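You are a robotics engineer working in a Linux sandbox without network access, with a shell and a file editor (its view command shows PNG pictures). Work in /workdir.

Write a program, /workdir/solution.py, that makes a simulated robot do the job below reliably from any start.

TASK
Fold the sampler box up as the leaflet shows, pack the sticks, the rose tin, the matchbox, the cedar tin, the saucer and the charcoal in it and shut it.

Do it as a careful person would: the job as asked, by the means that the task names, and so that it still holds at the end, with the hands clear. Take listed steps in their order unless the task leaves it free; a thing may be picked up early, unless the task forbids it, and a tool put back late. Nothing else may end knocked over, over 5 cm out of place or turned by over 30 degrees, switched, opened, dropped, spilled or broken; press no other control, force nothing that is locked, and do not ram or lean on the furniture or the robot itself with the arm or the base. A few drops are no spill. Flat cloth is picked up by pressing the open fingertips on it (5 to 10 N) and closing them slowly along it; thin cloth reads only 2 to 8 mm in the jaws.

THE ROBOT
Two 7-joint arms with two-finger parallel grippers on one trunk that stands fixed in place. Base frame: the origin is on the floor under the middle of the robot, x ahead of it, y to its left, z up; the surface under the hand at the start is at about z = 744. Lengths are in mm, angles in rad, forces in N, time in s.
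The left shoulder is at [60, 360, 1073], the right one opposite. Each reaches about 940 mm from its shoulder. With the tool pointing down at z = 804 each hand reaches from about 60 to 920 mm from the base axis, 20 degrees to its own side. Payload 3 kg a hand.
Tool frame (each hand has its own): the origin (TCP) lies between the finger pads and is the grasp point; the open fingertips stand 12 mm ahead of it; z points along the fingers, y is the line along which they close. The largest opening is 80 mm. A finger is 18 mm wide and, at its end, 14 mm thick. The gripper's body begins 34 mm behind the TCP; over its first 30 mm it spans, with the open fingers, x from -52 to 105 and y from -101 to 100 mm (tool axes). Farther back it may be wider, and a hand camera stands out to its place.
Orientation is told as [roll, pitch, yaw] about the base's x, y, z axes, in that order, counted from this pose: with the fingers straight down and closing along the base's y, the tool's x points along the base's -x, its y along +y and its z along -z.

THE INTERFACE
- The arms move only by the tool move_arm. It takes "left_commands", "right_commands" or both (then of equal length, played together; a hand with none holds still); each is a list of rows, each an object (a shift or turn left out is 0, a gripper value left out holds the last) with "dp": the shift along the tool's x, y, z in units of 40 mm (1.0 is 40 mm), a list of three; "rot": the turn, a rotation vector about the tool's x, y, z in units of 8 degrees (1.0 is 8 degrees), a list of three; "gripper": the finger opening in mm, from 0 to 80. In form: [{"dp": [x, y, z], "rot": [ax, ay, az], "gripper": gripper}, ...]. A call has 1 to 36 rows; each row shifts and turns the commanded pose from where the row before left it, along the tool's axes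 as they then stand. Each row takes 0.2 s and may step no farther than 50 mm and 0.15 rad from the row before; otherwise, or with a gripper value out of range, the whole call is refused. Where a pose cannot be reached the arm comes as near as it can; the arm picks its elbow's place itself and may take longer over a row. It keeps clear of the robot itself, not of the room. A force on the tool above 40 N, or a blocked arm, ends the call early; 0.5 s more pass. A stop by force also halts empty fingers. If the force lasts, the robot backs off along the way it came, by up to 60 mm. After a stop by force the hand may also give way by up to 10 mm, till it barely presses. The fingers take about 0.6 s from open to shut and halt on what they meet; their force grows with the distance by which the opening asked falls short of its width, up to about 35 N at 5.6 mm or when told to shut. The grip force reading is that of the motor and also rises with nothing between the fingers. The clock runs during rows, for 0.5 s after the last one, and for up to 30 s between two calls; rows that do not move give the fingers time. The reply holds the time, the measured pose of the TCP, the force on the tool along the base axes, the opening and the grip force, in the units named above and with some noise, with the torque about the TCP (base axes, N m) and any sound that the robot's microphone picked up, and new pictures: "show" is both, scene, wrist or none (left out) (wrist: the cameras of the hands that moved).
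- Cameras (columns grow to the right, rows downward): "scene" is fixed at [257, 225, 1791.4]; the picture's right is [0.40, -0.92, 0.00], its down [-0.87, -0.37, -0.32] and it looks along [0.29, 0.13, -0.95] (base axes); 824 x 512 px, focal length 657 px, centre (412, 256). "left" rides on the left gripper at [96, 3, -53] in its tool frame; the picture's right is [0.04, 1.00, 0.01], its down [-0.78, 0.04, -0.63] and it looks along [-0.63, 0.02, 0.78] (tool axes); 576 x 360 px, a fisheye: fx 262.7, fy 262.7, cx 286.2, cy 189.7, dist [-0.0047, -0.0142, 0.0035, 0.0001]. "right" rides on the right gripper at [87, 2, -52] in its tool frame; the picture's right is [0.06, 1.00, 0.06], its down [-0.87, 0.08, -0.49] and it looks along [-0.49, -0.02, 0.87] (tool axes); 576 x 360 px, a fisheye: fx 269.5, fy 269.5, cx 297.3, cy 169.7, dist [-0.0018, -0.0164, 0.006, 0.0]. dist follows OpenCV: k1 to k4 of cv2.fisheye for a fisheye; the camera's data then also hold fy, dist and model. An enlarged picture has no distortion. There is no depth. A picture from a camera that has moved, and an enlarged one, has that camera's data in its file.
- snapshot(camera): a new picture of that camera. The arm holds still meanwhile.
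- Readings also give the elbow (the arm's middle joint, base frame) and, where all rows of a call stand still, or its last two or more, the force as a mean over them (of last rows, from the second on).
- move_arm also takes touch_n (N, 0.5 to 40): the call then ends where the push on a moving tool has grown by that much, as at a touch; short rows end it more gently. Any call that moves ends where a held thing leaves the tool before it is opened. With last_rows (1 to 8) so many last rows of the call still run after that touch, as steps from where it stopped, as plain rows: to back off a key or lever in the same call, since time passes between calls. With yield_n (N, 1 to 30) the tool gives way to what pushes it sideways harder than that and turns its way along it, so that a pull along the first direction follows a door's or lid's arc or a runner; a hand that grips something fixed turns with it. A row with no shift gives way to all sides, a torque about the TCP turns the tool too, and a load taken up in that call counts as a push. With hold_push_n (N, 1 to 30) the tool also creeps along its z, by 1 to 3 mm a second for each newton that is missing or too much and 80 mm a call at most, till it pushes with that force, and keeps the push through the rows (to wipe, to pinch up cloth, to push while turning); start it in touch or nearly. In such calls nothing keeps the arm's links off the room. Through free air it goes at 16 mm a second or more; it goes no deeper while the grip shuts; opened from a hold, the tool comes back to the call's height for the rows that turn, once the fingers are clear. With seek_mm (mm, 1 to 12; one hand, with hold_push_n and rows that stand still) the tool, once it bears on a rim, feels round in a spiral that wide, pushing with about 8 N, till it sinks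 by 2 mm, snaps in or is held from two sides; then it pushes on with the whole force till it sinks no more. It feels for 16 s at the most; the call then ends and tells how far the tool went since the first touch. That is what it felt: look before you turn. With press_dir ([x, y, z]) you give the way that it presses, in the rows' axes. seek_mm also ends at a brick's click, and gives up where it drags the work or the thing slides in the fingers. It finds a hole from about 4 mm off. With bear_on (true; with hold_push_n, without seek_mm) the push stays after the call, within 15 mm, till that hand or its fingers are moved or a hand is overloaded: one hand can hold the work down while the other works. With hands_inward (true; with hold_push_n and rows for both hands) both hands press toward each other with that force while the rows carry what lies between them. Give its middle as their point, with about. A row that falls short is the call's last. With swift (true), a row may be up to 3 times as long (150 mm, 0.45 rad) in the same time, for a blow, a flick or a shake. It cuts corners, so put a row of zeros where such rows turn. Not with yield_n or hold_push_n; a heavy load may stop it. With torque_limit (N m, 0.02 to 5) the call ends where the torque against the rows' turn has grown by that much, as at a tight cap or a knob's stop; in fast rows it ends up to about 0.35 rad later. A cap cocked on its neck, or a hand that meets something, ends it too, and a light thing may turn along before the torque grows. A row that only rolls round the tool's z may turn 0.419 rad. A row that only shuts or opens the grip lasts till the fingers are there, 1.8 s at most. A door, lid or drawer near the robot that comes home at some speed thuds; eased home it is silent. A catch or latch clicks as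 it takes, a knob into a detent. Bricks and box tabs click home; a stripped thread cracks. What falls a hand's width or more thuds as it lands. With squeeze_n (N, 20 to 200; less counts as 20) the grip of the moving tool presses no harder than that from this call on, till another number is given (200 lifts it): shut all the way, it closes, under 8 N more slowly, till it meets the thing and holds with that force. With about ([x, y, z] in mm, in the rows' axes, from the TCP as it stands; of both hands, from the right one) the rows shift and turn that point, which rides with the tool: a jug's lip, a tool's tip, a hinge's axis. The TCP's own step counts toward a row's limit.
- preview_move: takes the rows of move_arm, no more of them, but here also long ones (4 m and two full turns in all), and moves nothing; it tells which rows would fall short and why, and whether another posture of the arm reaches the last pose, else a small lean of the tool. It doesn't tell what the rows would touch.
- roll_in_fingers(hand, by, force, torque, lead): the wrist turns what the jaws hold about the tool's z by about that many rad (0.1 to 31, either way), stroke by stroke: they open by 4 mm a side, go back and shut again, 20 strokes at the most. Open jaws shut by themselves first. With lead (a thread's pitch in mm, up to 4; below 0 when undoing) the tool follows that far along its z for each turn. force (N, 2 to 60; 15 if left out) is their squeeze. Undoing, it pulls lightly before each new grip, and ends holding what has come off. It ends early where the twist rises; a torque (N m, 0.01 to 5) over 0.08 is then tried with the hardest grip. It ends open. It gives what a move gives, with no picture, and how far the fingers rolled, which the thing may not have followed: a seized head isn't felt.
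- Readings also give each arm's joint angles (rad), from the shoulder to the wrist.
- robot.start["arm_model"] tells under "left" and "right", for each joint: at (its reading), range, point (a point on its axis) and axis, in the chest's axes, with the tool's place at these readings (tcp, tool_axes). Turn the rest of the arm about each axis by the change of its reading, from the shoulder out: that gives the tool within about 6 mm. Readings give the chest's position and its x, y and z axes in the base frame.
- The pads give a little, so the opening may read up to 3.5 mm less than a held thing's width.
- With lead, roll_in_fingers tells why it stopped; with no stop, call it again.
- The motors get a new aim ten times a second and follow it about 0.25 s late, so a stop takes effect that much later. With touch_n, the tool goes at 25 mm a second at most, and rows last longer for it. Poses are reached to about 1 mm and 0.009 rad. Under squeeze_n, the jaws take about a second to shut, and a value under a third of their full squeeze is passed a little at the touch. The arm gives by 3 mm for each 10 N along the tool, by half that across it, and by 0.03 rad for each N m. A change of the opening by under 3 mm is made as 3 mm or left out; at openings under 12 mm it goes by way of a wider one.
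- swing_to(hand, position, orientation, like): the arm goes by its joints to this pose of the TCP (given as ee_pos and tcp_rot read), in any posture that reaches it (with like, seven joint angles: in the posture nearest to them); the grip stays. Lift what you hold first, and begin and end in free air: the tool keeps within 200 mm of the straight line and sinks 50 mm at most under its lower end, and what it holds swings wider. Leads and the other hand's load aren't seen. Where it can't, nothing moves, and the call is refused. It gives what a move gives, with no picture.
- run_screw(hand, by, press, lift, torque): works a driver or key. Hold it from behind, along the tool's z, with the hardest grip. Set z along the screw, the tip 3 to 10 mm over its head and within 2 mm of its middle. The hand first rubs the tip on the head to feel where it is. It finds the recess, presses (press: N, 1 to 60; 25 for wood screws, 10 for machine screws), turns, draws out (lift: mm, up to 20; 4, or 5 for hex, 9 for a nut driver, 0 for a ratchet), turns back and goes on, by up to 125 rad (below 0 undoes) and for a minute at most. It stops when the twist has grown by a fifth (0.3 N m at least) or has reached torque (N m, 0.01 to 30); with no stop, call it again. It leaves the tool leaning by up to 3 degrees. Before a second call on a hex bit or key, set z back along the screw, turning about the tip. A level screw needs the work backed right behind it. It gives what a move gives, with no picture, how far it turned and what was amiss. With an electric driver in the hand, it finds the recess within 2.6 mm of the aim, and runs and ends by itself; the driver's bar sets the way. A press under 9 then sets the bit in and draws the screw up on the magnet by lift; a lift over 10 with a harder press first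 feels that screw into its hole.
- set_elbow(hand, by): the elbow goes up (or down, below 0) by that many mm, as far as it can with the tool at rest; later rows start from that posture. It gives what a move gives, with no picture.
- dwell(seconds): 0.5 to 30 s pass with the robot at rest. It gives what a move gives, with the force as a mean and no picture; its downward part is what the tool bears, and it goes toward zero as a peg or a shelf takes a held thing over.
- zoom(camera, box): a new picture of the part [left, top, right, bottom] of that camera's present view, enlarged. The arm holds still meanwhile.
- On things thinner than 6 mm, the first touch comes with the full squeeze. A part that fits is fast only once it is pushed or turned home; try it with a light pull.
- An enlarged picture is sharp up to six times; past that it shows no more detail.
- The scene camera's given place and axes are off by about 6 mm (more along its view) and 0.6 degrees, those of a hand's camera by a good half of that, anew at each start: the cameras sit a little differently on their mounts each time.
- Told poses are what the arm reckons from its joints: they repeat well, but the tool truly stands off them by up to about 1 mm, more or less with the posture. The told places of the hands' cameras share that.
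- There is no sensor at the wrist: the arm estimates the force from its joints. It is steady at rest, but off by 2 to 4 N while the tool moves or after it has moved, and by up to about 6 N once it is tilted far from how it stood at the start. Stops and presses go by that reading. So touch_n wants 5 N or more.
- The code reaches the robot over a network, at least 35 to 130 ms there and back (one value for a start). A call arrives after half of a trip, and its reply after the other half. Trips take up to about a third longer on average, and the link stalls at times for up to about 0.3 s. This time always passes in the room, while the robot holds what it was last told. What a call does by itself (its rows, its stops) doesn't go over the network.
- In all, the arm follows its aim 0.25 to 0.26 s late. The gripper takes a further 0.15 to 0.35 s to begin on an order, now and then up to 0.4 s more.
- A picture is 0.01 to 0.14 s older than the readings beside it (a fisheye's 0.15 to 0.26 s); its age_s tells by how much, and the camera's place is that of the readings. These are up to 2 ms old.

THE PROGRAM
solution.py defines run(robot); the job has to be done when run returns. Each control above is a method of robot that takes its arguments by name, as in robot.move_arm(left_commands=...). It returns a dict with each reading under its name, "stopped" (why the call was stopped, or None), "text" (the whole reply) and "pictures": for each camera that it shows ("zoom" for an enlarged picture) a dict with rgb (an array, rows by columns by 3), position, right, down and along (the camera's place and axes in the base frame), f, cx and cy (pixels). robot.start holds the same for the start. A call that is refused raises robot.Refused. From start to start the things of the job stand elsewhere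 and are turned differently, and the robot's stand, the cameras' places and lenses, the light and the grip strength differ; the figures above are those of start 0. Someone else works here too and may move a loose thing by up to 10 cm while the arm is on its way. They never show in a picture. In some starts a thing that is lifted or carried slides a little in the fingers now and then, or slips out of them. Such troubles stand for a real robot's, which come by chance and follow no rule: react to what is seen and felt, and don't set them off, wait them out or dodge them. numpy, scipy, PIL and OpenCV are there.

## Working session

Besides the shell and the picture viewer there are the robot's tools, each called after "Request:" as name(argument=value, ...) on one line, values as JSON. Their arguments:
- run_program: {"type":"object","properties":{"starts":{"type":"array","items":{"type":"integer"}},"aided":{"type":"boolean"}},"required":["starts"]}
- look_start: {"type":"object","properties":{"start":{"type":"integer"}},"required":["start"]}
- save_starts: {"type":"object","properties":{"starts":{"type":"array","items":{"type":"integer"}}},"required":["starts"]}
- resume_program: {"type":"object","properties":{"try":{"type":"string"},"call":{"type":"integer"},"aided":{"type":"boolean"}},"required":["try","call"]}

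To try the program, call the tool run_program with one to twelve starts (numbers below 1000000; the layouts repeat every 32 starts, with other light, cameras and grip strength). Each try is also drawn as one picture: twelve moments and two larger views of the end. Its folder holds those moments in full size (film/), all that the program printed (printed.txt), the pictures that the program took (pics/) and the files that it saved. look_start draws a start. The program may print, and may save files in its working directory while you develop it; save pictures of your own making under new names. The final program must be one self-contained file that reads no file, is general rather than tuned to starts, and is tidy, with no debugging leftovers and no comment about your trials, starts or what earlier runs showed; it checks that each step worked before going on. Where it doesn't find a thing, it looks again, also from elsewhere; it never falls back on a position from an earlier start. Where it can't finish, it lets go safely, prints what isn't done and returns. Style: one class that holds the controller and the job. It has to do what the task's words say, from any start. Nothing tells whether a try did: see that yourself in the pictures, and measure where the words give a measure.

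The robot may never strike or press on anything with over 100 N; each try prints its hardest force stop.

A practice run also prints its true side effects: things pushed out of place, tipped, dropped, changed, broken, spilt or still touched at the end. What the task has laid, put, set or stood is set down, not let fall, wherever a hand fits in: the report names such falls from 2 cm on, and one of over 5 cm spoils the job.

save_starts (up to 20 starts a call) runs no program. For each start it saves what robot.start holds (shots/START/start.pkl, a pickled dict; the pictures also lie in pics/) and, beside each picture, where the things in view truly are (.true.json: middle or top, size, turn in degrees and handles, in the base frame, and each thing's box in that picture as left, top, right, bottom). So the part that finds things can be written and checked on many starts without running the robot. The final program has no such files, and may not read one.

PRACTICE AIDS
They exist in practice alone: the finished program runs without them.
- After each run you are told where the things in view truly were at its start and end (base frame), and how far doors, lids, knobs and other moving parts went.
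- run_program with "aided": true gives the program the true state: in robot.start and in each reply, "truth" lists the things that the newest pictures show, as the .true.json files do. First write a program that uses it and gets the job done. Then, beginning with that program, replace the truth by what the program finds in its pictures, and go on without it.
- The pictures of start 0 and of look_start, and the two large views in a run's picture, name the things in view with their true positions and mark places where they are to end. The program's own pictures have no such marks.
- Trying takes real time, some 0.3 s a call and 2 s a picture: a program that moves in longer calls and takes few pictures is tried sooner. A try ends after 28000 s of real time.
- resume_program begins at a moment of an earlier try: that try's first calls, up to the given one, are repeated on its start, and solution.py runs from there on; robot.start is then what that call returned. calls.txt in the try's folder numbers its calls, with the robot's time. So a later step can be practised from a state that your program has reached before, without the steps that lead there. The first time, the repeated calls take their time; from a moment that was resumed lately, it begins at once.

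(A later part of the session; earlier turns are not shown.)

```bash
cd /workdir; cat src/g_pack.py; cat src/h_main.py
```

```text
    # ----- Packing ----------------------------------------------------------------------------

    def may_stand(self, points):
        depth, along, _ = np.moveaxis(self.on_table(points), -1, 0)
        return ((depth > 0) & (depth < TABLE_DEPTH - 10) & (along > self.leaflet - TABLE_END) & (along < self.station + 350)
                & ((depth < LEAFLET_FOOT - 10) | (along < self.leaflet - 10)))

    def thing_camera(self, hand):
        camera, = self.cameras([self.view(hand)])
        return dict(camera, likeness=likeness(camera, camera['blockers'] + box_solids(self.box)))

    def spot_things(self, names):
        """Looks over the table, from one place after another, till it has seen these things."""
        middle = (self.leaflet - TABLE_END + self.station - 150) / 2
        self.park('left')
        for name in names:
            self.things.pop(name, None)
        for depth, along, yaw in ((260, 0, 0), (130, 30, 90), (300, 0, 150), (130, 200, 90)):
            point = self.table_point(depth, middle + along, 290)
            self.travel('right', self.within_reach('right', (point, rz(self.edge[1] + yaw) @ DOWN, None)))
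            self.grip('right', 80, hold=1)
            camera = self.thing_camera('right')
            for name in set(names) - set(self.things):
                score, thing = find_thing([camera], name, self.table_point(260, middle + 100), 400, self.may_stand)
                if score > 0.45:
                    self.things[name] = fit_thing(camera, thing)[1]
            if set(names) <= set(self.things):
                return
        raise Setback('not seen: ' + ', '.join(name for name in names if name not in self.things))

    def obstacles(self, but):
        walls = [vec(-1, 0, 0, -TABLE_DEPTH)[None], vec(0, 1, 0, self.leaflet - TABLE_END)[None],
                 vec((-0.84, 0, 0.84 * LEAFLET_SLOPE, -0.84 * LEAFLET_FOOT), (0, -1, 0, -self.leaflet), (0, 0, 1, 270))]
        return ([placed(wall + vec(0, 0, 0, 6), self.edge[0], rz(self.edge[1])) for wall in walls] + box_solids(self.box)
                + [thing_solid(thing) for name, thing in self.things.items() if name != but])

    def grasp(self, thing, twist, lean):
        """The pose that holds the thing; `twist` is the hand's yaw against the thing's."""
        return (thing['foot'] + vec(0, 0, 6 + TIP * cos(lean) + 4 * abs(sin(lean))),
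                rz(thing['yaw'] + twist) @ ry(lean) @ DOWN, None)

    def room_for(self, pose, opening, obstacles):
        """The hand's least gap to anything, where a gap at its body counts for half."""
        body = pose[0] + BODY_POINTS @ pose[1].T
        return min(least_gap(finger_points(pose, opening), obstacles), least_gap(body, obstacles) / 2,
                   (body[:, 2].min() - self.box['z']) / 2 - 2)

    def grasps(self, thing, upright):
        """Ways to take the thing, the best first: hand, twist, lean, the width between the pads and the opening."""
        obstacles, found = self.obstacles(thing['name']), []
        for hand in HANDS:
            toward = thing['foot'] - self.arms[hand]['point'][0]
            natural = math.degrees(math.atan2(toward[1], toward[0])) - 70 * self.arms[hand]['side']
            for twist in range(0, 360, 15 if is_round(thing) else 180 if upright else 90):
                width = thing['size'][twist % 180 != 90]
                leans = [0] if upright else sorted(range(-44, 45, 4), key=abs)
                leans = [lean for lean in leans if spare_reach(self.arms[hand], self.grasp(thing, twist, lean)) > 12]
                for lean in leans[:5]:
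                    for play in (24, 8):
                        room = self.room_for(self.grasp(thing, twist, lean), width + play, obstacles)
                        score = (2 * min(room, 6) + play / 4 - abs(lean) / 2 - (width - thing['size'][1]) / 2
                                 - abs(wrap(thing['yaw'] + twist - natural)) / 40 - 14 * (hand == 'left'))
                        if room > 0 and width + play <= 80:
                            found.append((score, hand, twist, lean, width, width + play))
        return [way[1:] for way in sorted(found, reverse=True)]

    def free_places(self, thing, limit):
        """Places on the table for the thing, clear of the others and to the right of `limit`, the best first."""
        points = lattice(range(50, 290, 15), np.arange(limit - 15, self.leaflet - TABLE_END + 60, -15), (0,))
        feet = self.edge[0] + points @ rz(self.edge[1]).T
        found = []
        for yaw in (thing['yaw'], thing['yaw'] + wrap(self.edge[1] - thing['yaw'], 180)):
            corners = outline_of(dict(thing, yaw=yaw))
            rim = np.concatenate([corners + share * (np.roll(corners, 1, 0) - corners) for share in (0, 0.25, 0.5, 0.75)])
            rim = feet[:, None] + np.c_[rim, np.zeros(len(rim))]
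            depth, along, _ = np.moveaxis(self.on_table(rim), -1, 0)
            gap = np.min([np.full(len(feet), 40)] + [gap_to(other, rim).min(1) for name, other in self.things.items()
                                                     if name != thing['name']], 0)
            score = 8 * gap - np.linalg.norm(feet - thing['foot'], axis=1) / 2 + points[:, 1] - abs(points[:, 0] - 150)
            found += [(score[k], dict(thing, foot=feet[k], yaw=yaw))
                      for k in np.flatnonzero((along.max(1) < limit) & (depth.min(1) > 25) & (gap > 12))]
        return [place for _, place in sorted(found, key=lambda entry: -entry[0])]

    def carry_path(self, start, goal, thing, place):
        """Low over the other things, and higher only where a wall of the box is to be crossed."""
        ends = [raised(pose, self.box['z'] + 34 - where['foot'][2]) for pose, where in ((start, thing), (goal, place))]
        corners = [ends[0], *map(self.in_open, ends), ends[1]]
        path = [ends[0]]
        for a, b in zip(corners, corners[1:]):
            count = steps_between(a, b, 24, 7.5) * (not np.allclose(a[0], b[0]) or not np.allclose(a[1], b[1]))
            path += [between(a, b, (k + 1) / count) for k in range(count)]

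        def walled(pose):
            x, y, _ = self.to_box(pose[0])
            return self.box['near side'] > 20 and max(abs(x), -y) < 135 + thing['size'][0] / 2

        return [raised(pose, 30 * walled(pose)) for pose in path]

    def reach_for(self, thing, places, upright):
        """Brings a hand above the thing, such that it can take it to one of the places."""
        obstacles, tried = self.obstacles(thing['name']), 0
        for hand, twist, lean, width, opening in self.grasps(thing, upright):
            start, options = self.grasp(thing, twist, lean), []
            for place in places:
                if upright and is_round(thing):
                    place = dict(place, yaw=place['yaw'] - twist)
                goal = self.grasp(place, twist, lean)
                roomy = np.linalg.norm((backed(goal, WRIST_BACK)[0] - self.arms[hand]['point'][0])[:2]) > 300
                if roomy and spare_reach(self.arms[hand], goal if upright else self.grasp(place, 0, 0)) > (10 if upright else 25):
                    if upright or self.room_for(goal, width + 8, obstacles) > 2:
                        options.append((place, goal))
                if len(options) == 2:
                    break
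            for place, goal in sorted(options, key=lambda option: abs(wrap(option[0]['yaw'] - thing['yaw']))):
                path = [backed(start, 90), start, *self.carry_path(start, goal, thing, place), goal]
                tried += 1
                if tried < 30 and good_postures(self.arms[hand], self.joints(hand), self.route(path, 110)):
                    self.park(OTHER[hand])
                    self.travel(hand, *path, height=110)
                    self.go(hand, backed(start, 90, opening), hold=1)
                    return hand, twist, lean, width, place
        return None

    def carry(self, name, places_for, upright):
        """Takes a thing to the best of places_for(thing) and sets it down; False if no hand can."""
        for _ in range(4):
            seen = self.things[name]
            plan = self.reach_for(seen, places_for(seen), upright)
            if not plan:
                return False
            hand, twist, lean, width, place = plan
            thing = self.look_at(hand, seen)
            if np.linalg.norm(thing['foot'] - seen['foot']) < 8 and abs(thing['yaw'] - seen['yaw']) < 8:
                break
        else:
            raise Setback(f'the {name} is not where it was seen')
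        start = self.grasp(thing, twist, lean)
        self.go(hand, raised(start, 24), stride=25)
        if self.touch(hand, start):
            raise Setback(f'a finger met something beside the {name}')
        self.close_on(hand, name, width, squeeze=20)
        path = self.carry_path(start, self.grasp(place, twist, lean), thing, place)
        self.go(hand, path[0], stride=15, hold=1)
        sag = -self.offset_in_hand(hand, thing, start)[2]
        self.go(hand, *[raised(pose, max(sag, 0)) for pose in path], stride=26, hold=1)
        self.things[name] = dict(place, foot=place['foot'].copy())
        goal = self.grasp(place, twist, lean)
        goal = goal[0] - self.offset_in_hand(hand, place, goal), goal[1], None
        self.go(hand, raised(goal, 26), stride=15)
        landed = self.touch(hand, raised(goal, 3), 7) or self.touch(hand, raised(goal, -8), 6, 1.2)
        if not landed or self.measured(hand)[0][2] > goal[0][2] + 6:
            raise Setback(f'the {name} does not come down in its place')
        self.release(hand, 6)
        self.go(hand, raised(self.aim[hand], 25), stride=10)
        self.go(hand, raised(self.aim[hand], 70), hold=1)
        return True

    def look_at(self, hand, seen):
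        """Measures a thing anew, from the hand above it."""
        name, camera = seen['name'], self.thing_camera(hand)
        score, thing = find_thing([camera], name, seen['foot'], 130, self.may_stand)
        if score < 0.3:
            raise Setback(f'the {name} is gone from its place')
        thing = fit_thing(camera, thing)[1]
        thing['yaw'] = seen['yaw'] + (0 if is_round(thing) else wrap(thing['yaw'] - seen['yaw'], 180))
        self.things[name] = thing
        return thing

    def offset_in_hand(self, hand, thing, grasp):
        """How far the held thing is from where this grasp of it would have it."""
        position, axes = self.measured(hand)
        if self.opening(hand) < thing['size'][1] - 6:
            raise Setback(f'the {thing["name"]} slipped out of the fingers')
        held = dict(thing, foot=thing['foot'] + position - grasp[0])
        camera, = self.cameras([self.view(hand)])
        found = fit_thing(camera, held, np.array([np.cross(axes[:, 1], (0, 0, 1)), (0, 0, 1)]), 10, 0)[1]
        return found['foot'] - held['foot']

    def clear_space(self):
        """Sets aside the things that lie where the blank or a finger has to go."""
        limit = min(self.station - 228, *[self.on_table(self.to_base(corner))[1] - 15
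                                          for x, y in ((82, -193), (135, -140)) for corner in ((x, y, 0), (-x, y, 0))])
        self.spot_things(list(THINGS))
        for name in THINGS:
            thing = self.things[name]
            depth, along = ((thing['foot'][:2] + outline_of(thing) - self.edge[0][:2]) @ rz(self.edge[1])[:2, :2]).T
            if (along > limit)[depth < 270].any() and not self.carry(name, lambda thing: self.free_places(thing, limit - 8), False):
                raise Setback(f'the {name} is in the way and no hand can move it')
        self.review()

    def pack(self, name):
        def in_box(thing):
            x, y, yaw = THINGS[name][2]
            return [dict(thing, foot=self.to_base((x, y, CARD)), yaw=self.box['yaw'] + yaw + half) for half in (0, 180)]

        if not self.carry(name, in_box, True):
            nearer = self.carry(name, lambda thing: self.free_places(thing, self.station - 170), False)
            if not nearer or not self.carry(name, in_box, True):
                raise Setback(f'no hand can bring the {name} into the box')
        self.packed.append(name)

    def pack_things(self):
        loose = [name for name in THINGS if name not in self.packed]
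        self.spot_things(loose)
        for name in loose:
            self.pack(name)
            self.look(min(HANDS, key=lambda hand: np.linalg.norm(self.to_box(self.aim[hand][0]))))

    # ----- Shutting ---------------------------------------------------------------------------

    def shut_lid(self):
        """Brings the lid over with the left hand; the right one holds the box, then tucks the flap in."""
        def on_lid(wall, lid, along, out):
            return (0, 86.5 + 49 * cos(wall) + along * cos(lid) + out * sin(lid),
                    1.5 + 49 * sin(wall) + along * sin(lid) - out * cos(lid))

        def under_flap(wall, lid, lean, opening, along=176, thick=14):
            return self.pose(on_lid(wall, lid, along, -15), rx(-lean), (0, -opening / 2 - thick, TIP), opening)

        def behind_lid(wall, lid, along, lean, opening=80):
            return self.pose(on_lid(wall, lid, along, 1.5), rx(-lean), (0, opening / 2, TIP), opening)

        def astride(lid, back, along=70):
            point = on_lid(90, lid, along, 0)
            return self.pose(point, rx(-math.degrees(math.acos((back - point[1]) / 80))), (0, -40, TIP))

        def helper(y, z, corner=-9):
            return self.pose((0, y, z), rx(42) @ rz(90), (corner, 0, TIP), 60)

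        def tucker(lid, flap, out):
            _, y, z = on_lid(90, lid, 163.8, 0)
            return helper(y + 20 * cos(lid + flap) + out * sin(lid + flap), z + 20 * sin(lid + flap) - out * cos(lid + flap))

        wall, lid = self.box['back wall'], self.box['back wall'] + self.box['lid']
        rising = [under_flap(8, 14, 30, 14), under_flap(20, 30, 35, 14), under_flap(36, 50, 35, 25), under_flap(52, 70, 35, 40),
                  under_flap(68, 90, 38, 50, thick=11), under_flap(82, 110, 40, 60, thick=5)]
        over = [behind_lid(89, 125, 122, 42, 64), behind_lid(90, 140, 122, 42), behind_lid(90, 140, 60, 41), behind_lid(90, 140, 5, 40)]
        self.park('left')
        self.travel('right', helper(-84, 90, 9), helper(-84, 47, 9), helper(-140, 90), tucker(159, 107, 0), beside=over[1])
        self.go('right', helper(-84, 90, 9), helper(-84, 56, 9), stride=15)
        self.go('right', helper(-84, 47, 9), stride=2, hold=1)
        self.travel('left', under_flap(wall, lid, 25, 14, 205), *rising, *over, astride(185, 92))
        self.go('left', under_flap(wall, lid, 25, 14, 205), stride=20)
        self.go('left', under_flap(wall, lid, 25, 14), stride=8)
        self.go('left', *rising, stride=30)
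        self.go('left', *over, stride=15)
        self.go('left', astride(141, 93, 72), stride=8, hold=1)
        self.look(*HANDS, expect={'back wall': 88, 'lid': 55})
        self.go('right', helper(-86, 54, 9), stride=2)
        self.go('right', helper(-110, 60, 9), helper(-140, 90))
        self.go('left', astride(150, 90, 72), astride(159, 87, 71), stride=8)
        self.go('right', helper(-125, 120), tucker(159, 56, 20), hold=1)
        self.look(*HANDS, expect={'back wall': 88, 'lid': 72, 'flap': 56})
        self.go('right', tucker(159, 56, 2), tucker(159, 80, 0), tucker(159, 107, -3), stride=5, hold=1)
        self.move([astride(lid, 87) for lid in (163, 167, 173)],
                  [tucker(163, 107, -3), tucker(167, 107, -3), tucker(167, 95, -3)], stride=2)
        self.go('right', helper(-120, 80), helper(-200, 150))
        self.go('left', astride(176, 90), astride(185, 92), stride=2, hold=1)
        self.go('left', astride(172, 96), stride=3)
        self.go('left', self.pose((0, 130, 120), rx(-25), (0, 40, TIP)), stride=10, hold=1)
        self.look(*HANDS, expect={'back wall': 88, 'lid': 94, 'flap': 85})
        if self.box['back wall'] + self.box['lid'] < 177:
            raise Setback('the lid does not stay shut')
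        for hand in HANDS:
            self.park(hand)

    # ----- The whole job ----------------------------------------------------------------------

    def let_go(self):
        """Sets down what the hands hold and lifts them clear."""
        for hand in sorted(HANDS, key=lambda hand: bool(self.holds[hand])):
            if self.holds[hand]:
                height = self.aim[hand][0][2] - self.holds[hand][1]
                if height > 1 and self.opening(hand) > 1.2:
                    self.touch(hand, raised(self.aim[hand], -height), 7, 2)
                self.release(hand, 6 if self.carries(hand) else 40)
            self.go(hand, backed(self.aim[hand], 45), stride=8)

    def attempt(self, step):
        """Does a step; after a setback it lets go, looks at the box afresh and tries again."""
        for tries_left in range(4, -1, -1):
            try:
                return step()
            except Setback as setback:
                print(f'{step.__name__.replace("_", " ")}: {setback}')
                if not tries_left:
                    raise
                self.let_go()
                self.review()

    def steps(self):
        return [self.survey, self.clear_space, self.raise_near_side, self.raise_far_side, self.fold_front_ears,
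                self.roll_front_wall, self.lock_front_wall, self.fold_back_ears, self.raise_back_wall,
                self.lay_lid_flat, self.fold_far_wing, self.fold_near_wing, self.fold_flap, self.pack_things, self.shut_lid]


def run(robot):
    job = BoxJob(robot)
    for step in job.steps():
        job.attempt(step)
```

```bash
cd /workdir; cat src/b_vision.py; cat src/d_things.py
```

```text
# ---------------------------------------------------------------------------------------------
# Cameras
# ---------------------------------------------------------------------------------------------

def camera_axes(camera):
    return np.array([camera['right'], camera['down'], camera['along']], float).T


def fisheye(camera, angle):
    k = camera['dist']
    return angle * (1 + k[0] * angle ** 2 + k[1] * angle ** 4 + k[2] * angle ** 6 + k[3] * angle ** 8)


def project(camera, points):
    local = (points - camera['position']) @ camera_axes(camera)
    if camera.get('model') == 'fisheye':
        radius = np.maximum(np.linalg.norm(local[..., :2], axis=-1), 1e-9)
        scale = fisheye(camera, np.minimum(np.arctan2(radius, local[..., 2]), 1.5)) / radius
    else:
        scale = 1 / np.maximum(local[..., 2], 1.0)
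    focal = vec(camera['f'], camera.get('fy', camera['f']))
    return vec(camera['cx'], camera['cy']) - 0.5 + focal * local[..., :2] * scale[..., None]


def rays(camera, pixels):
    flat = (pixels + 0.5 - vec(camera['cx'], camera['cy'])) / vec(camera['f'], camera.get('fy', camera['f']))
    radius = np.maximum(np.linalg.norm(flat, axis=-1, keepdims=True), 1e-9)
    angle = np.arctan(radius)
    if camera.get('model') == 'fisheye':
        angle = radius.copy()
        for _ in range(4):
            angle -= fisheye(camera, angle) - radius
    return np.concatenate([flat / radius * np.sin(angle), np.cos(angle)], -1) @ camera_axes(camera).T


def sample(image, pixels):
    """Bilinear lookup at a two-dimensional array of pixels; NaN outside the picture."""
    pixels = np.clip(pixels, -9, 9999).astype(np.float32)
    return cv2.remap(image, pixels[..., 0], pixels[..., 1], cv2.INTER_LINEAR, borderValue=(np.nan,) * 3)


def log_colour(rgb, blur=0.7):
    return np.log(cv2.GaussianBlur(rgb.astype(np.float32), (0, 0), blur) + 8)


def find_blank(camera, height):
    """Best match (score, box state) for the flat blank's outline anywhere in front of the robot."""
    cell = 3.0
    xs, ys = np.arange(100, 1100, cell), np.arange(-650, 1000, cell)
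    grid = np.stack([*np.meshgrid(xs, ys), np.full((len(ys), len(xs)), height)], -1)
    colour = log_colour(camera['rgb'])
    pale = cv2.GaussianBlur(sample(2 * colour[..., 2] - colour[..., 0], project(camera, grid)), (0, 0), 1.0)
    slope = np.nan_to_num(np.stack([cv2.Sobel(pale, -1, 1, 0), cv2.Sobel(pale, -1, 0, 1)], -1) / 8)
    slope = cv2.GaussianBlur(slope / (np.linalg.norm(slope, axis=-1, keepdims=True) + 0.1), (0, 0), 1.0)
    best = (0.0, None)
    middle, half = vec(0, 75), 100
    for yaw in np.arange(-60, 76, 1.5):
        axes = rz(yaw)[:2, :2]
        shape = np.zeros((2 * half + 1, 2 * half + 1), np.float32)
        for panel in PANELS.values():
            cv2.fillPoly(shape, [np.int32(16 * ((panel[3] - middle) @ axes.T / cell + half))], 1.0, shift=4)
        shape = cv2.morphologyEx(shape, cv2.MORPH_CLOSE, np.ones((3, 3)))
        outline = np.stack([cv2.Sobel(shape, -1, 1, 0), cv2.Sobel(shape, -1, 0, 1)], -1)
        scores = cv2.matchTemplate(slope, outline / np.linalg.norm(outline, axis=-1).sum(), cv2.TM_CCORR)
        _, score, _, (column, row) = cv2.minMaxLoc(scores)
        if score > best[0]:
            best = score, flat_box(*(vec(xs[column + half], ys[row + half]) - axes @ middle), height, yaw)
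    return best


def corrected(camera, error):
    """The camera shifted by error[:3] and turned by error[3:], both in its own axes."""
    axes = camera_axes(camera)
    right, down, along = (axes @ rotation(np.radians(error[3:]))).T
    return dict(camera, position=camera['position'] + axes @ error[:3], right=right, down=down, along=along)


def tint_of(colour):
    """Red over green and green over blue, in logarithms: the same in light and in shade."""
    return colour[..., :2] - colour[..., 1:]


def ramp(value, low, high):
    return np.clip((value - low) / (high - low), 0, 1)


def on_level(camera, pixels, height):
    """The points at this height that the pixels show."""
    sight = rays(camera, pixels)
    return camera['position'] + sight * (height - camera['position'][2]) / np.minimum(sight[..., 2:], -1e-3)


def box_solids(box):
    frames = panel_frames(box)
    return [placed(solid, *frames[piece[0]]) for solid, piece in zip(PIECE_SOLIDS, PIECES)]


def pixel_grid(camera, spacing):
    """Evenly spread pixels, short of the lens's dark rim, and their rays."""
    height, width = camera['rgb'].shape[:2]
    pixels = np.stack(np.meshgrid(np.arange(4, width, spacing), np.arange(4, height, spacing)), -1).reshape(-1, 2)
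    sight = rays(camera, pixels)
    inside = sight @ camera['along'] > cos(56)
    return pixels[inside], sight[inside]


def palette_of(camera, box, blockers, palette):
    """The tints of the card's white and of the table in this picture, where it shows enough of them."""
    pixels, sight = pixel_grid(camera, 10)
    first, face = cast(camera['position'], sight, box_solids(box) + blockers)
    origin, axes = panel_frames(box)['floor']
    x, y, _ = ((on_level(camera, pixels, box['z']) - origin) @ axes).T
    white = (first >= 0) & (first < len(PANELS)) & (face == 0)
    wood = (first < 0) & (x > -55) & (x < 150) & (y > -330) & (y < 420)
    tint = tint_of(log_colour(camera['rgb'], 1.5))[pixels[:, 1], pixels[:, 0]]
    return [np.median(tint[mask], 0) if mask.sum() >= 25 else old for mask, old in zip((white, wood), palette)]


def materials(rgb, palette):
    """How much each pixel looks like the card's white inside, its red outside, and the table."""
    white, wood = palette
    colour = log_colour(rgb)
    tint = tint_of(colour) - white
    warmth = tint @ (wood - white) / max((wood - white) @ (wood - white), 0.015)
    lit = ramp(colour[..., 1], math.log(45), math.log(70))
    red = ramp(tint[..., 0] - tint[..., 1], 0.3, 0.55) * ramp(tint[..., 0], 0.15, 0.3)
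    return np.stack([lit * (1 - red) * np.clip(1 - warmth, 0, 1.1), red,
                     lit * (1 - red) * ramp(warmth, 0.3, 0.7)], -1).astype(np.float32)


def search_box(cameras, box, trials):
    """Coarse search for the box state whose white and red areas match the pictures best.

    trials lists, one after the other, a part of the state and the changes to try for it.
    """
    samples = []
    for camera in cameras:
        pixels, sight = pixel_grid(camera, 8)
        free = cast(camera['position'], sight, camera['blockers'])[0] < 0
        white, red, _ = cv2.blur(camera['materials'], (5, 5))[pixels[free, 1], pixels[free, 0]].T
        samples.append((camera['position'], sight[free], 2 * white + red - 1, 2 * red + white - 1))

    def agreement(state):
        solids, total = box_solids(state)[:len(PANELS)], 0
        for origin, sight, as_white, as_red in samples:
            first, face = cast(origin, sight, solids)
            total += np.where(face == 0, as_white, as_red)[first >= 0].sum()
        return total

    for name, changes in trials:
        states = [dict(box, **{name: box[name] + change}) for change in changes
                  if name not in HINGES or -12 < box[name] + change < 180 or not change]
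        box = max(states, key=lambda state: agreement(state) - 0.4 * min(abs(state[name] - box[name]), 40))
    return box


def expected_edges(camera, box, blockers):
    """Edge samples at which white or red should end in this picture.

    Gives their numbers, pixels, normals (out of that colour) and materials (0 white, 1 red).
    """
    points, directions = edges_at(box)
    pixels = project(camera, points)
    tangents = project(camera, points + directions) - pixels
    lengths = np.linalg.norm(tangents, axis=1)
    height, width = camera['rgb'].shape[:2]
    sight = points - camera['position']
    distance = np.linalg.norm(sight, axis=1)
    ids = np.flatnonzero((pixels > 6).all(1) & (pixels < (width - 6, height - 6)).all(1)
                         & (sight @ camera['along'] > cos(60) * distance) & (lengths * distance > 0.3 * camera['f']))
    pixels, normals = pixels[ids], tangents[ids, ::-1] * (1, -1) / lengths[ids, None]
    probes = pixels[:, None] + vec(-3, -0.3, 0.3, 3)[:, None] * normals[:, None]
    first, face = (a.reshape(-1, 4) for a in cast(camera['position'], rays(camera, probes).reshape(-1, 3),
                                                  box_solids(box) + blockers))
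    card = np.isin(first, [k for k, piece in enumerate(PIECES) if piece[4]])
    visible = (first[:, 1:3] == EDGE_PIECES[ids, None]).any(1) & (first < len(PIECES)).all(1)
    found = []
    for material, shown in enumerate((card & (face == 0), card & (face > 0))):
        for sign, pattern in ((1, (1, 1, 0, 0)), (-1, (0, 0, 1, 1))):
            keep = visible & (shown == pattern).all(1)
            found.append((ids[keep], pixels[keep], sign * normals[keep], np.full(keep.sum(), material)))
    return [np.concatenate(column) for column in zip(*found)]


def seek_edges(view, pixels, normals, kinds, reach):
    """How far along its normal each expected edge really is, in pixels; NaN where it isn't found."""
    if not len(pixels):
        return np.zeros(0)
    steps = np.arange(-math.ceil(reach.max()) - 4, math.ceil(reach.max()) + 5)
    line = pixels[:, None] + steps[:, None] * normals[:, None]
    rows = np.arange(len(pixels))
    shown = sample(view['materials'], line)[rows, :, kinds]
    inside = (shown[:, 1:-7] + shown[:, 2:-6] + shown[:, 3:-5]) / 3
    outside = (shown[:, 5:-3] + shown[:, 6:-2] + shown[:, 7:-1]) / 3
    offsets = steps[4:-4] / reach[:, None]
    contrast = np.nan_to_num(inside - outside) * (abs(offsets) <= 1)
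    coarse = (contrast * (1 - 0.3 * offsets ** 2)).argmax(1)
    brightness = np.nan_to_num(sample(view['brightness'], line)) * np.where(kinds, -1, 1)[:, None]
    near = coarse[:, None] + np.arange(2, 6)
    fall = np.maximum(brightness[rows[:, None], near] - brightness[rows[:, None], near + 1], 0.5) ** 2
    fine = (fall * (steps[near] + 0.5)).sum(1) / fall.sum(1)
    return np.where(contrast[rows, coarse] > 0.45, fine, np.nan)


def fit_box(views, box, slack, errors, camera_slack=None, reaches=(14, 9, 6, 4, 2.5, 2)):
    """Adjusts the box state, and the errors of the cameras in camera_slack, to the views.

    slack tells how far each named part of the state may be off. Returns the state, the errors
    and the share of the expected edges that were found.
    """
    camera_slack = camera_slack or {}
    names = list(slack)
    spread = np.concatenate([[slack[name] for name in names], *camera_slack.values()])

    def unpack(change):
        state = dict(box, **{name: box[name] + step for name, step in zip(names, change)})
        steps = dict(zip(camera_slack, change[len(names):].reshape(-1, 6)))
        return state, {name: error + steps.get(name, 0) for name, error in errors.items()}

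    def misses(change, matches):
        state, mounts = unpack(change)
        return np.concatenate([((project(corrected(view, mounts[view['name']]), edges_at(state, ids)[0]) - goals)
                                * normals).sum(1) / unit for view, ids, goals, normals, unit in matches])

    change = np.zeros(len(spread))
    prior = np.diag(spread ** -2.0)
    for reach in reaches:
        state, mounts = unpack(change)
        matches, expected = [], 0
        for view in views:
            camera = corrected(view, mounts[view['name']])
            ids, pixels, normals, kinds = expected_edges(camera, state, view['blockers'])
            unit = np.maximum(camera['f'] / np.linalg.norm(edges_at(state, ids)[0] - camera['position'], axis=1), 1.0)
            offsets = seek_edges(view, pixels, normals, kinds, reach * unit)
            keep = np.isfinite(offsets)
            matches.append((view, ids[keep], (pixels + offsets[:, None] * normals)[keep], normals[keep], unit[keep]))
            expected += len(ids)
        miss = misses(change, matches)
        slopes = np.stack([(misses(change + 0.01 * step, matches) - miss) / 0.01 for step in np.eye(len(change))], 1)
        for _ in range(6):
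            weights = 0.5 / (1 + (miss / (0.3 * reach)) ** 2)
            stiffness = slopes.T @ (weights[:, None] * slopes) + prior
            step = -np.linalg.solve(stiffness, slopes.T @ (weights * miss) + prior @ change)
            change, miss = change + step, miss + slopes @ step
    return *unpack(change), (abs(miss) < 1.2).sum() / max(expected, 30)


def find_table_edge(cameras, box):
    """The table's near edge: a point on it, and the yaw of the way from it across the table."""
    origin, axes = panel_frames(box)['floor']
    across, along = np.meshgrid(np.arange(-300, -40, 2.0), np.arange(-450, 520, 8.0))
    best = (0.0, None, None)
    for skew in np.arange(-45, 45.1, 0.5):
        points = np.stack([across, along, 0 * across], -1) @ rz(skew).T
        covered = (abs(points[..., 0]) < 143) & (points[..., 1] > -200) & (points[..., 1] < 347)
        score = 0
        for camera in cameras:
            wood = sample(camera['materials'], project(camera, origin + points @ axes.T))[..., 2]
            wood[covered] = np.nan
            score = score + np.nansum(wood[:, 24:] * wood[:, 14:-10] * (1 - wood[:, 10:-14]) * (1 - wood[:, :-24]), 0)
        if score.max() > best[0]:
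            best = score.max(), origin + axes @ rz(skew) @ vec(across[0, score.argmax() + 12], 0, 0), box['yaw'] + skew
    return best


# ---------------------------------------------------------------------------------------------
# The things to pack
# ---------------------------------------------------------------------------------------------

# name: (length, width and height; tint against the card's white; X, Y and yaw in the box)
THINGS = {
    'sticks': ((115, 26, 20), (0.15, 0.75), (-13, 61, 0)),
    'rose tin': ((48, 48, 22), (0.32, -0.08), (-31, -43, 66)),
    'matchbox': ((53, 36, 16), (0.44, 0.47), (44, -32, 30)),
    'cedar tin': ((48, 48, 22), (-0.25, 0.23), (47, 21, 146)),
    'saucer': ((48, 48, 16), (0.0, 0.0), (3, -4, 0)),
    'charcoal': ((52, 34, 20), (-0.23, -0.37), (-50, 13, 0)),
}


def is_round(thing):
    return thing['size'][0] == thing['size'][1]


def outline_of(thing, margin=0):
    """The thing's corners around its own middle, counterclockwise, in the base frame's axes."""
    half = vec(*thing['size'][:2]) / 2 + margin
    corners = [(cos(a), sin(a)) for a in range(0, 360, 10)] if is_round(thing) else [(1, 1), (-1, 1), (-1, -1), (1, -1)]
    return corners * half @ rz(thing['yaw'])[:2, :2].T


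def thing_solid(thing, margin=0):
    return placed(prism(outline_of(thing, margin), 0, thing['size'][2] + margin), thing['foot'], np.eye(3))


def gap_to(thing, points):
    """How far points of the base frame are from the thing, seen from above."""
    local = (points[..., :2] - thing['foot'][:2]) @ rz(thing['yaw'])[:2, :2]
    if is_round(thing):
        return np.linalg.norm(local, axis=-1) - thing['size'][0] / 2
    return np.linalg.norm(np.maximum(abs(local) - vec(*thing['size'][:2]) / 2, 0), axis=-1)


def likeness(camera, solids):
    """For each thing, how much each pixel has its colour rather than another's or the table's.

    NaN where one of the solids is in the way.
    """
    white, wood = camera['palette']
    tints = np.float32([tint for _, tint, _ in THINGS.values()] + [wood - white, (0.7, -0.15)])
    distance = ((tint_of(log_colour(camera['rgb'], 1.0))[:, :, None] - np.float32(white) - tints) ** 2).sum(-1)
    weights = (distance + 0.004) ** -2.0
    pixels, sight = pixel_grid(camera, 4)
    columns, rows = pixels[cast(camera['position'], sight, solids)[0] < 0].T
    free = np.zeros(camera['rgb'].shape[:2], np.uint8)
    free[rows, columns] = 1
    weights[cv2.dilate(free, np.ones((4, 4))) == 0] = np.nan
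    return dict(zip(THINGS, (weights / weights.sum(-1, keepdims=True)).transpose(2, 0, 1).copy()))


def find_thing(cameras, name, middle, span, allowed):
    """Best match (score, thing) for a thing that stands within span of middle, where allowed(points) holds."""
    size, cell = THINGS[name][0], 2.0
    half = int(size[0] / 2 / cell) + 12
    steps = np.arange(-span - half * cell, span + half * cell + 1, cell)
    grid = middle + np.stack([*np.meshgrid(steps, steps), np.full((len(steps),) * 2, size[2] / 2)], -1)
    seen = np.array([sample(camera['likeness'][name], project(camera, grid)) for camera in cameras])
    like = np.float32((np.nansum(seen, 0) + 0.003) / (np.isfinite(seen).sum(0) + 0.01))
    feet = grid[half:-half, half:-half] - vec(0, 0, size[2] / 2)
    allowed = allowed(feet)
    best = (0.0, None)
    for yaw in range(0, 1 if size[0] == size[1] else 180, 5):
        thing = dict(name=name, size=size, yaw=yaw)
        shapes = np.zeros((3, 2 * half + 1, 2 * half + 1), np.float32)
        for shape, margin in zip(shapes, (0, 7, 17)):
            cv2.fillPoly(shape, [np.int32(16 * (outline_of(thing, margin) / cell + half))], 1.0, shift=4)
        ring = shapes[2] - shapes[1]
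        scores = cv2.matchTemplate(like, shapes[0] / shapes[0].sum() - 1.5 * ring / ring.sum(), cv2.TM_CCORR) * allowed
        if scores.max() > best[0]:
            best = scores.max(), dict(thing, foot=feet.reshape(-1, 3)[scores.argmax()])
    return best


def fit_thing(camera, thing, ways=((1, 0, 0), (0, 1, 0)), reach=6, swivel=8):
    """Shifts the thing along two ways and turns it till its edges lie on those in the picture.

    Returns how clear these edges are, from 0 to 1, and the thing.
    """
    corners = np.c_[outline_of(thing), np.zeros(len(outline_of(thing)))]
    points, directions = [], []
    for a, b in zip(corners, np.roll(corners, -1, 0)):
        count = max(1, int(np.linalg.norm(b - a) / 3))
        facing = np.cross(b - a, (0, 0, 1)) @ (camera['position'] - thing['foot'] - a) > 0
        for z in (thing['size'][2], 0)[:1 + facing]:
            points += [a + (b - a) * (k + 0.5) / count + vec(0, 0, z) for k in range(count)]
            directions += [(b - a) / np.linalg.norm(b - a)] * count
    points, directions = np.array(points), np.array(directions)
    shown = cast(camera['position'], thing['foot'] + points - camera['position'], camera['blockers'])[0] < 0
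    points, directions = points[shown], directions[shown]
    if len(points) < 10:
        return 0.0, thing
    tangents = project(camera, thing['foot'] + points + directions) - project(camera, thing['foot'] + points)
    normals = tangents[:, ::-1] * (1, -1) / np.linalg.norm(tangents, axis=1, keepdims=True)
    scale = camera['f'] / np.linalg.norm(thing['foot'] - camera['position'])
    colour = log_colour(camera['rgb'])
    best = np.zeros(3)
    for step, shifts, turns in ((1.0, reach, swivel // 2), (0.3, 4, min(swivel, 3))):
        ranges = [np.arange(-count, count + 1) * unit for count, unit in
                  ((shifts, step), (shifts, step), (0 if is_round(thing) else turns, 2 * step))]
        trials = best + np.stack(np.meshgrid(*ranges), -1).reshape(-1, 3)
        turned = points @ rotation(np.outer(np.radians(-trials[:, 2]), (0, 0, 1)))
        pixels = project(camera, (thing['foot'] + trials[:, :2] @ ways)[:, None] + turned)
        probe = normals * max(1.5, step * scale)
        contrast = np.linalg.norm(np.nan_to_num(sample(colour, pixels + probe) - sample(colour, pixels - probe)), axis=-1)
        scores = (contrast / (contrast + 0.25)).mean(1)
        best = trials[scores.argmax()]
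    return scores.max(), dict(thing, foot=thing['foot'] + best[:2] @ ways, yaw=thing['yaw'] + best[2])


def find_leaflet(cameras, edge):
    """How far along the table's edge, to the left, the leaflet's right end is."""
    along, height = np.meshgrid(np.arange(-520, 100, 2.0), np.arange(10, 70, 4.0))
    points = edge[0] + np.stack([LEAFLET_FOOT + LEAFLET_SLOPE * height, along, height], -1) @ rz(edge[1]).T
    seen = np.concatenate([sample(camera['materials'], project(camera, points))[..., :2].sum(-1) for camera in cameras])
    paper = (np.nansum(seen, 0) + 0.5) / (np.isfinite(seen).sum(0) + 1)
    return along[0, np.cumsum(paper - 0.5).argmin()]
```

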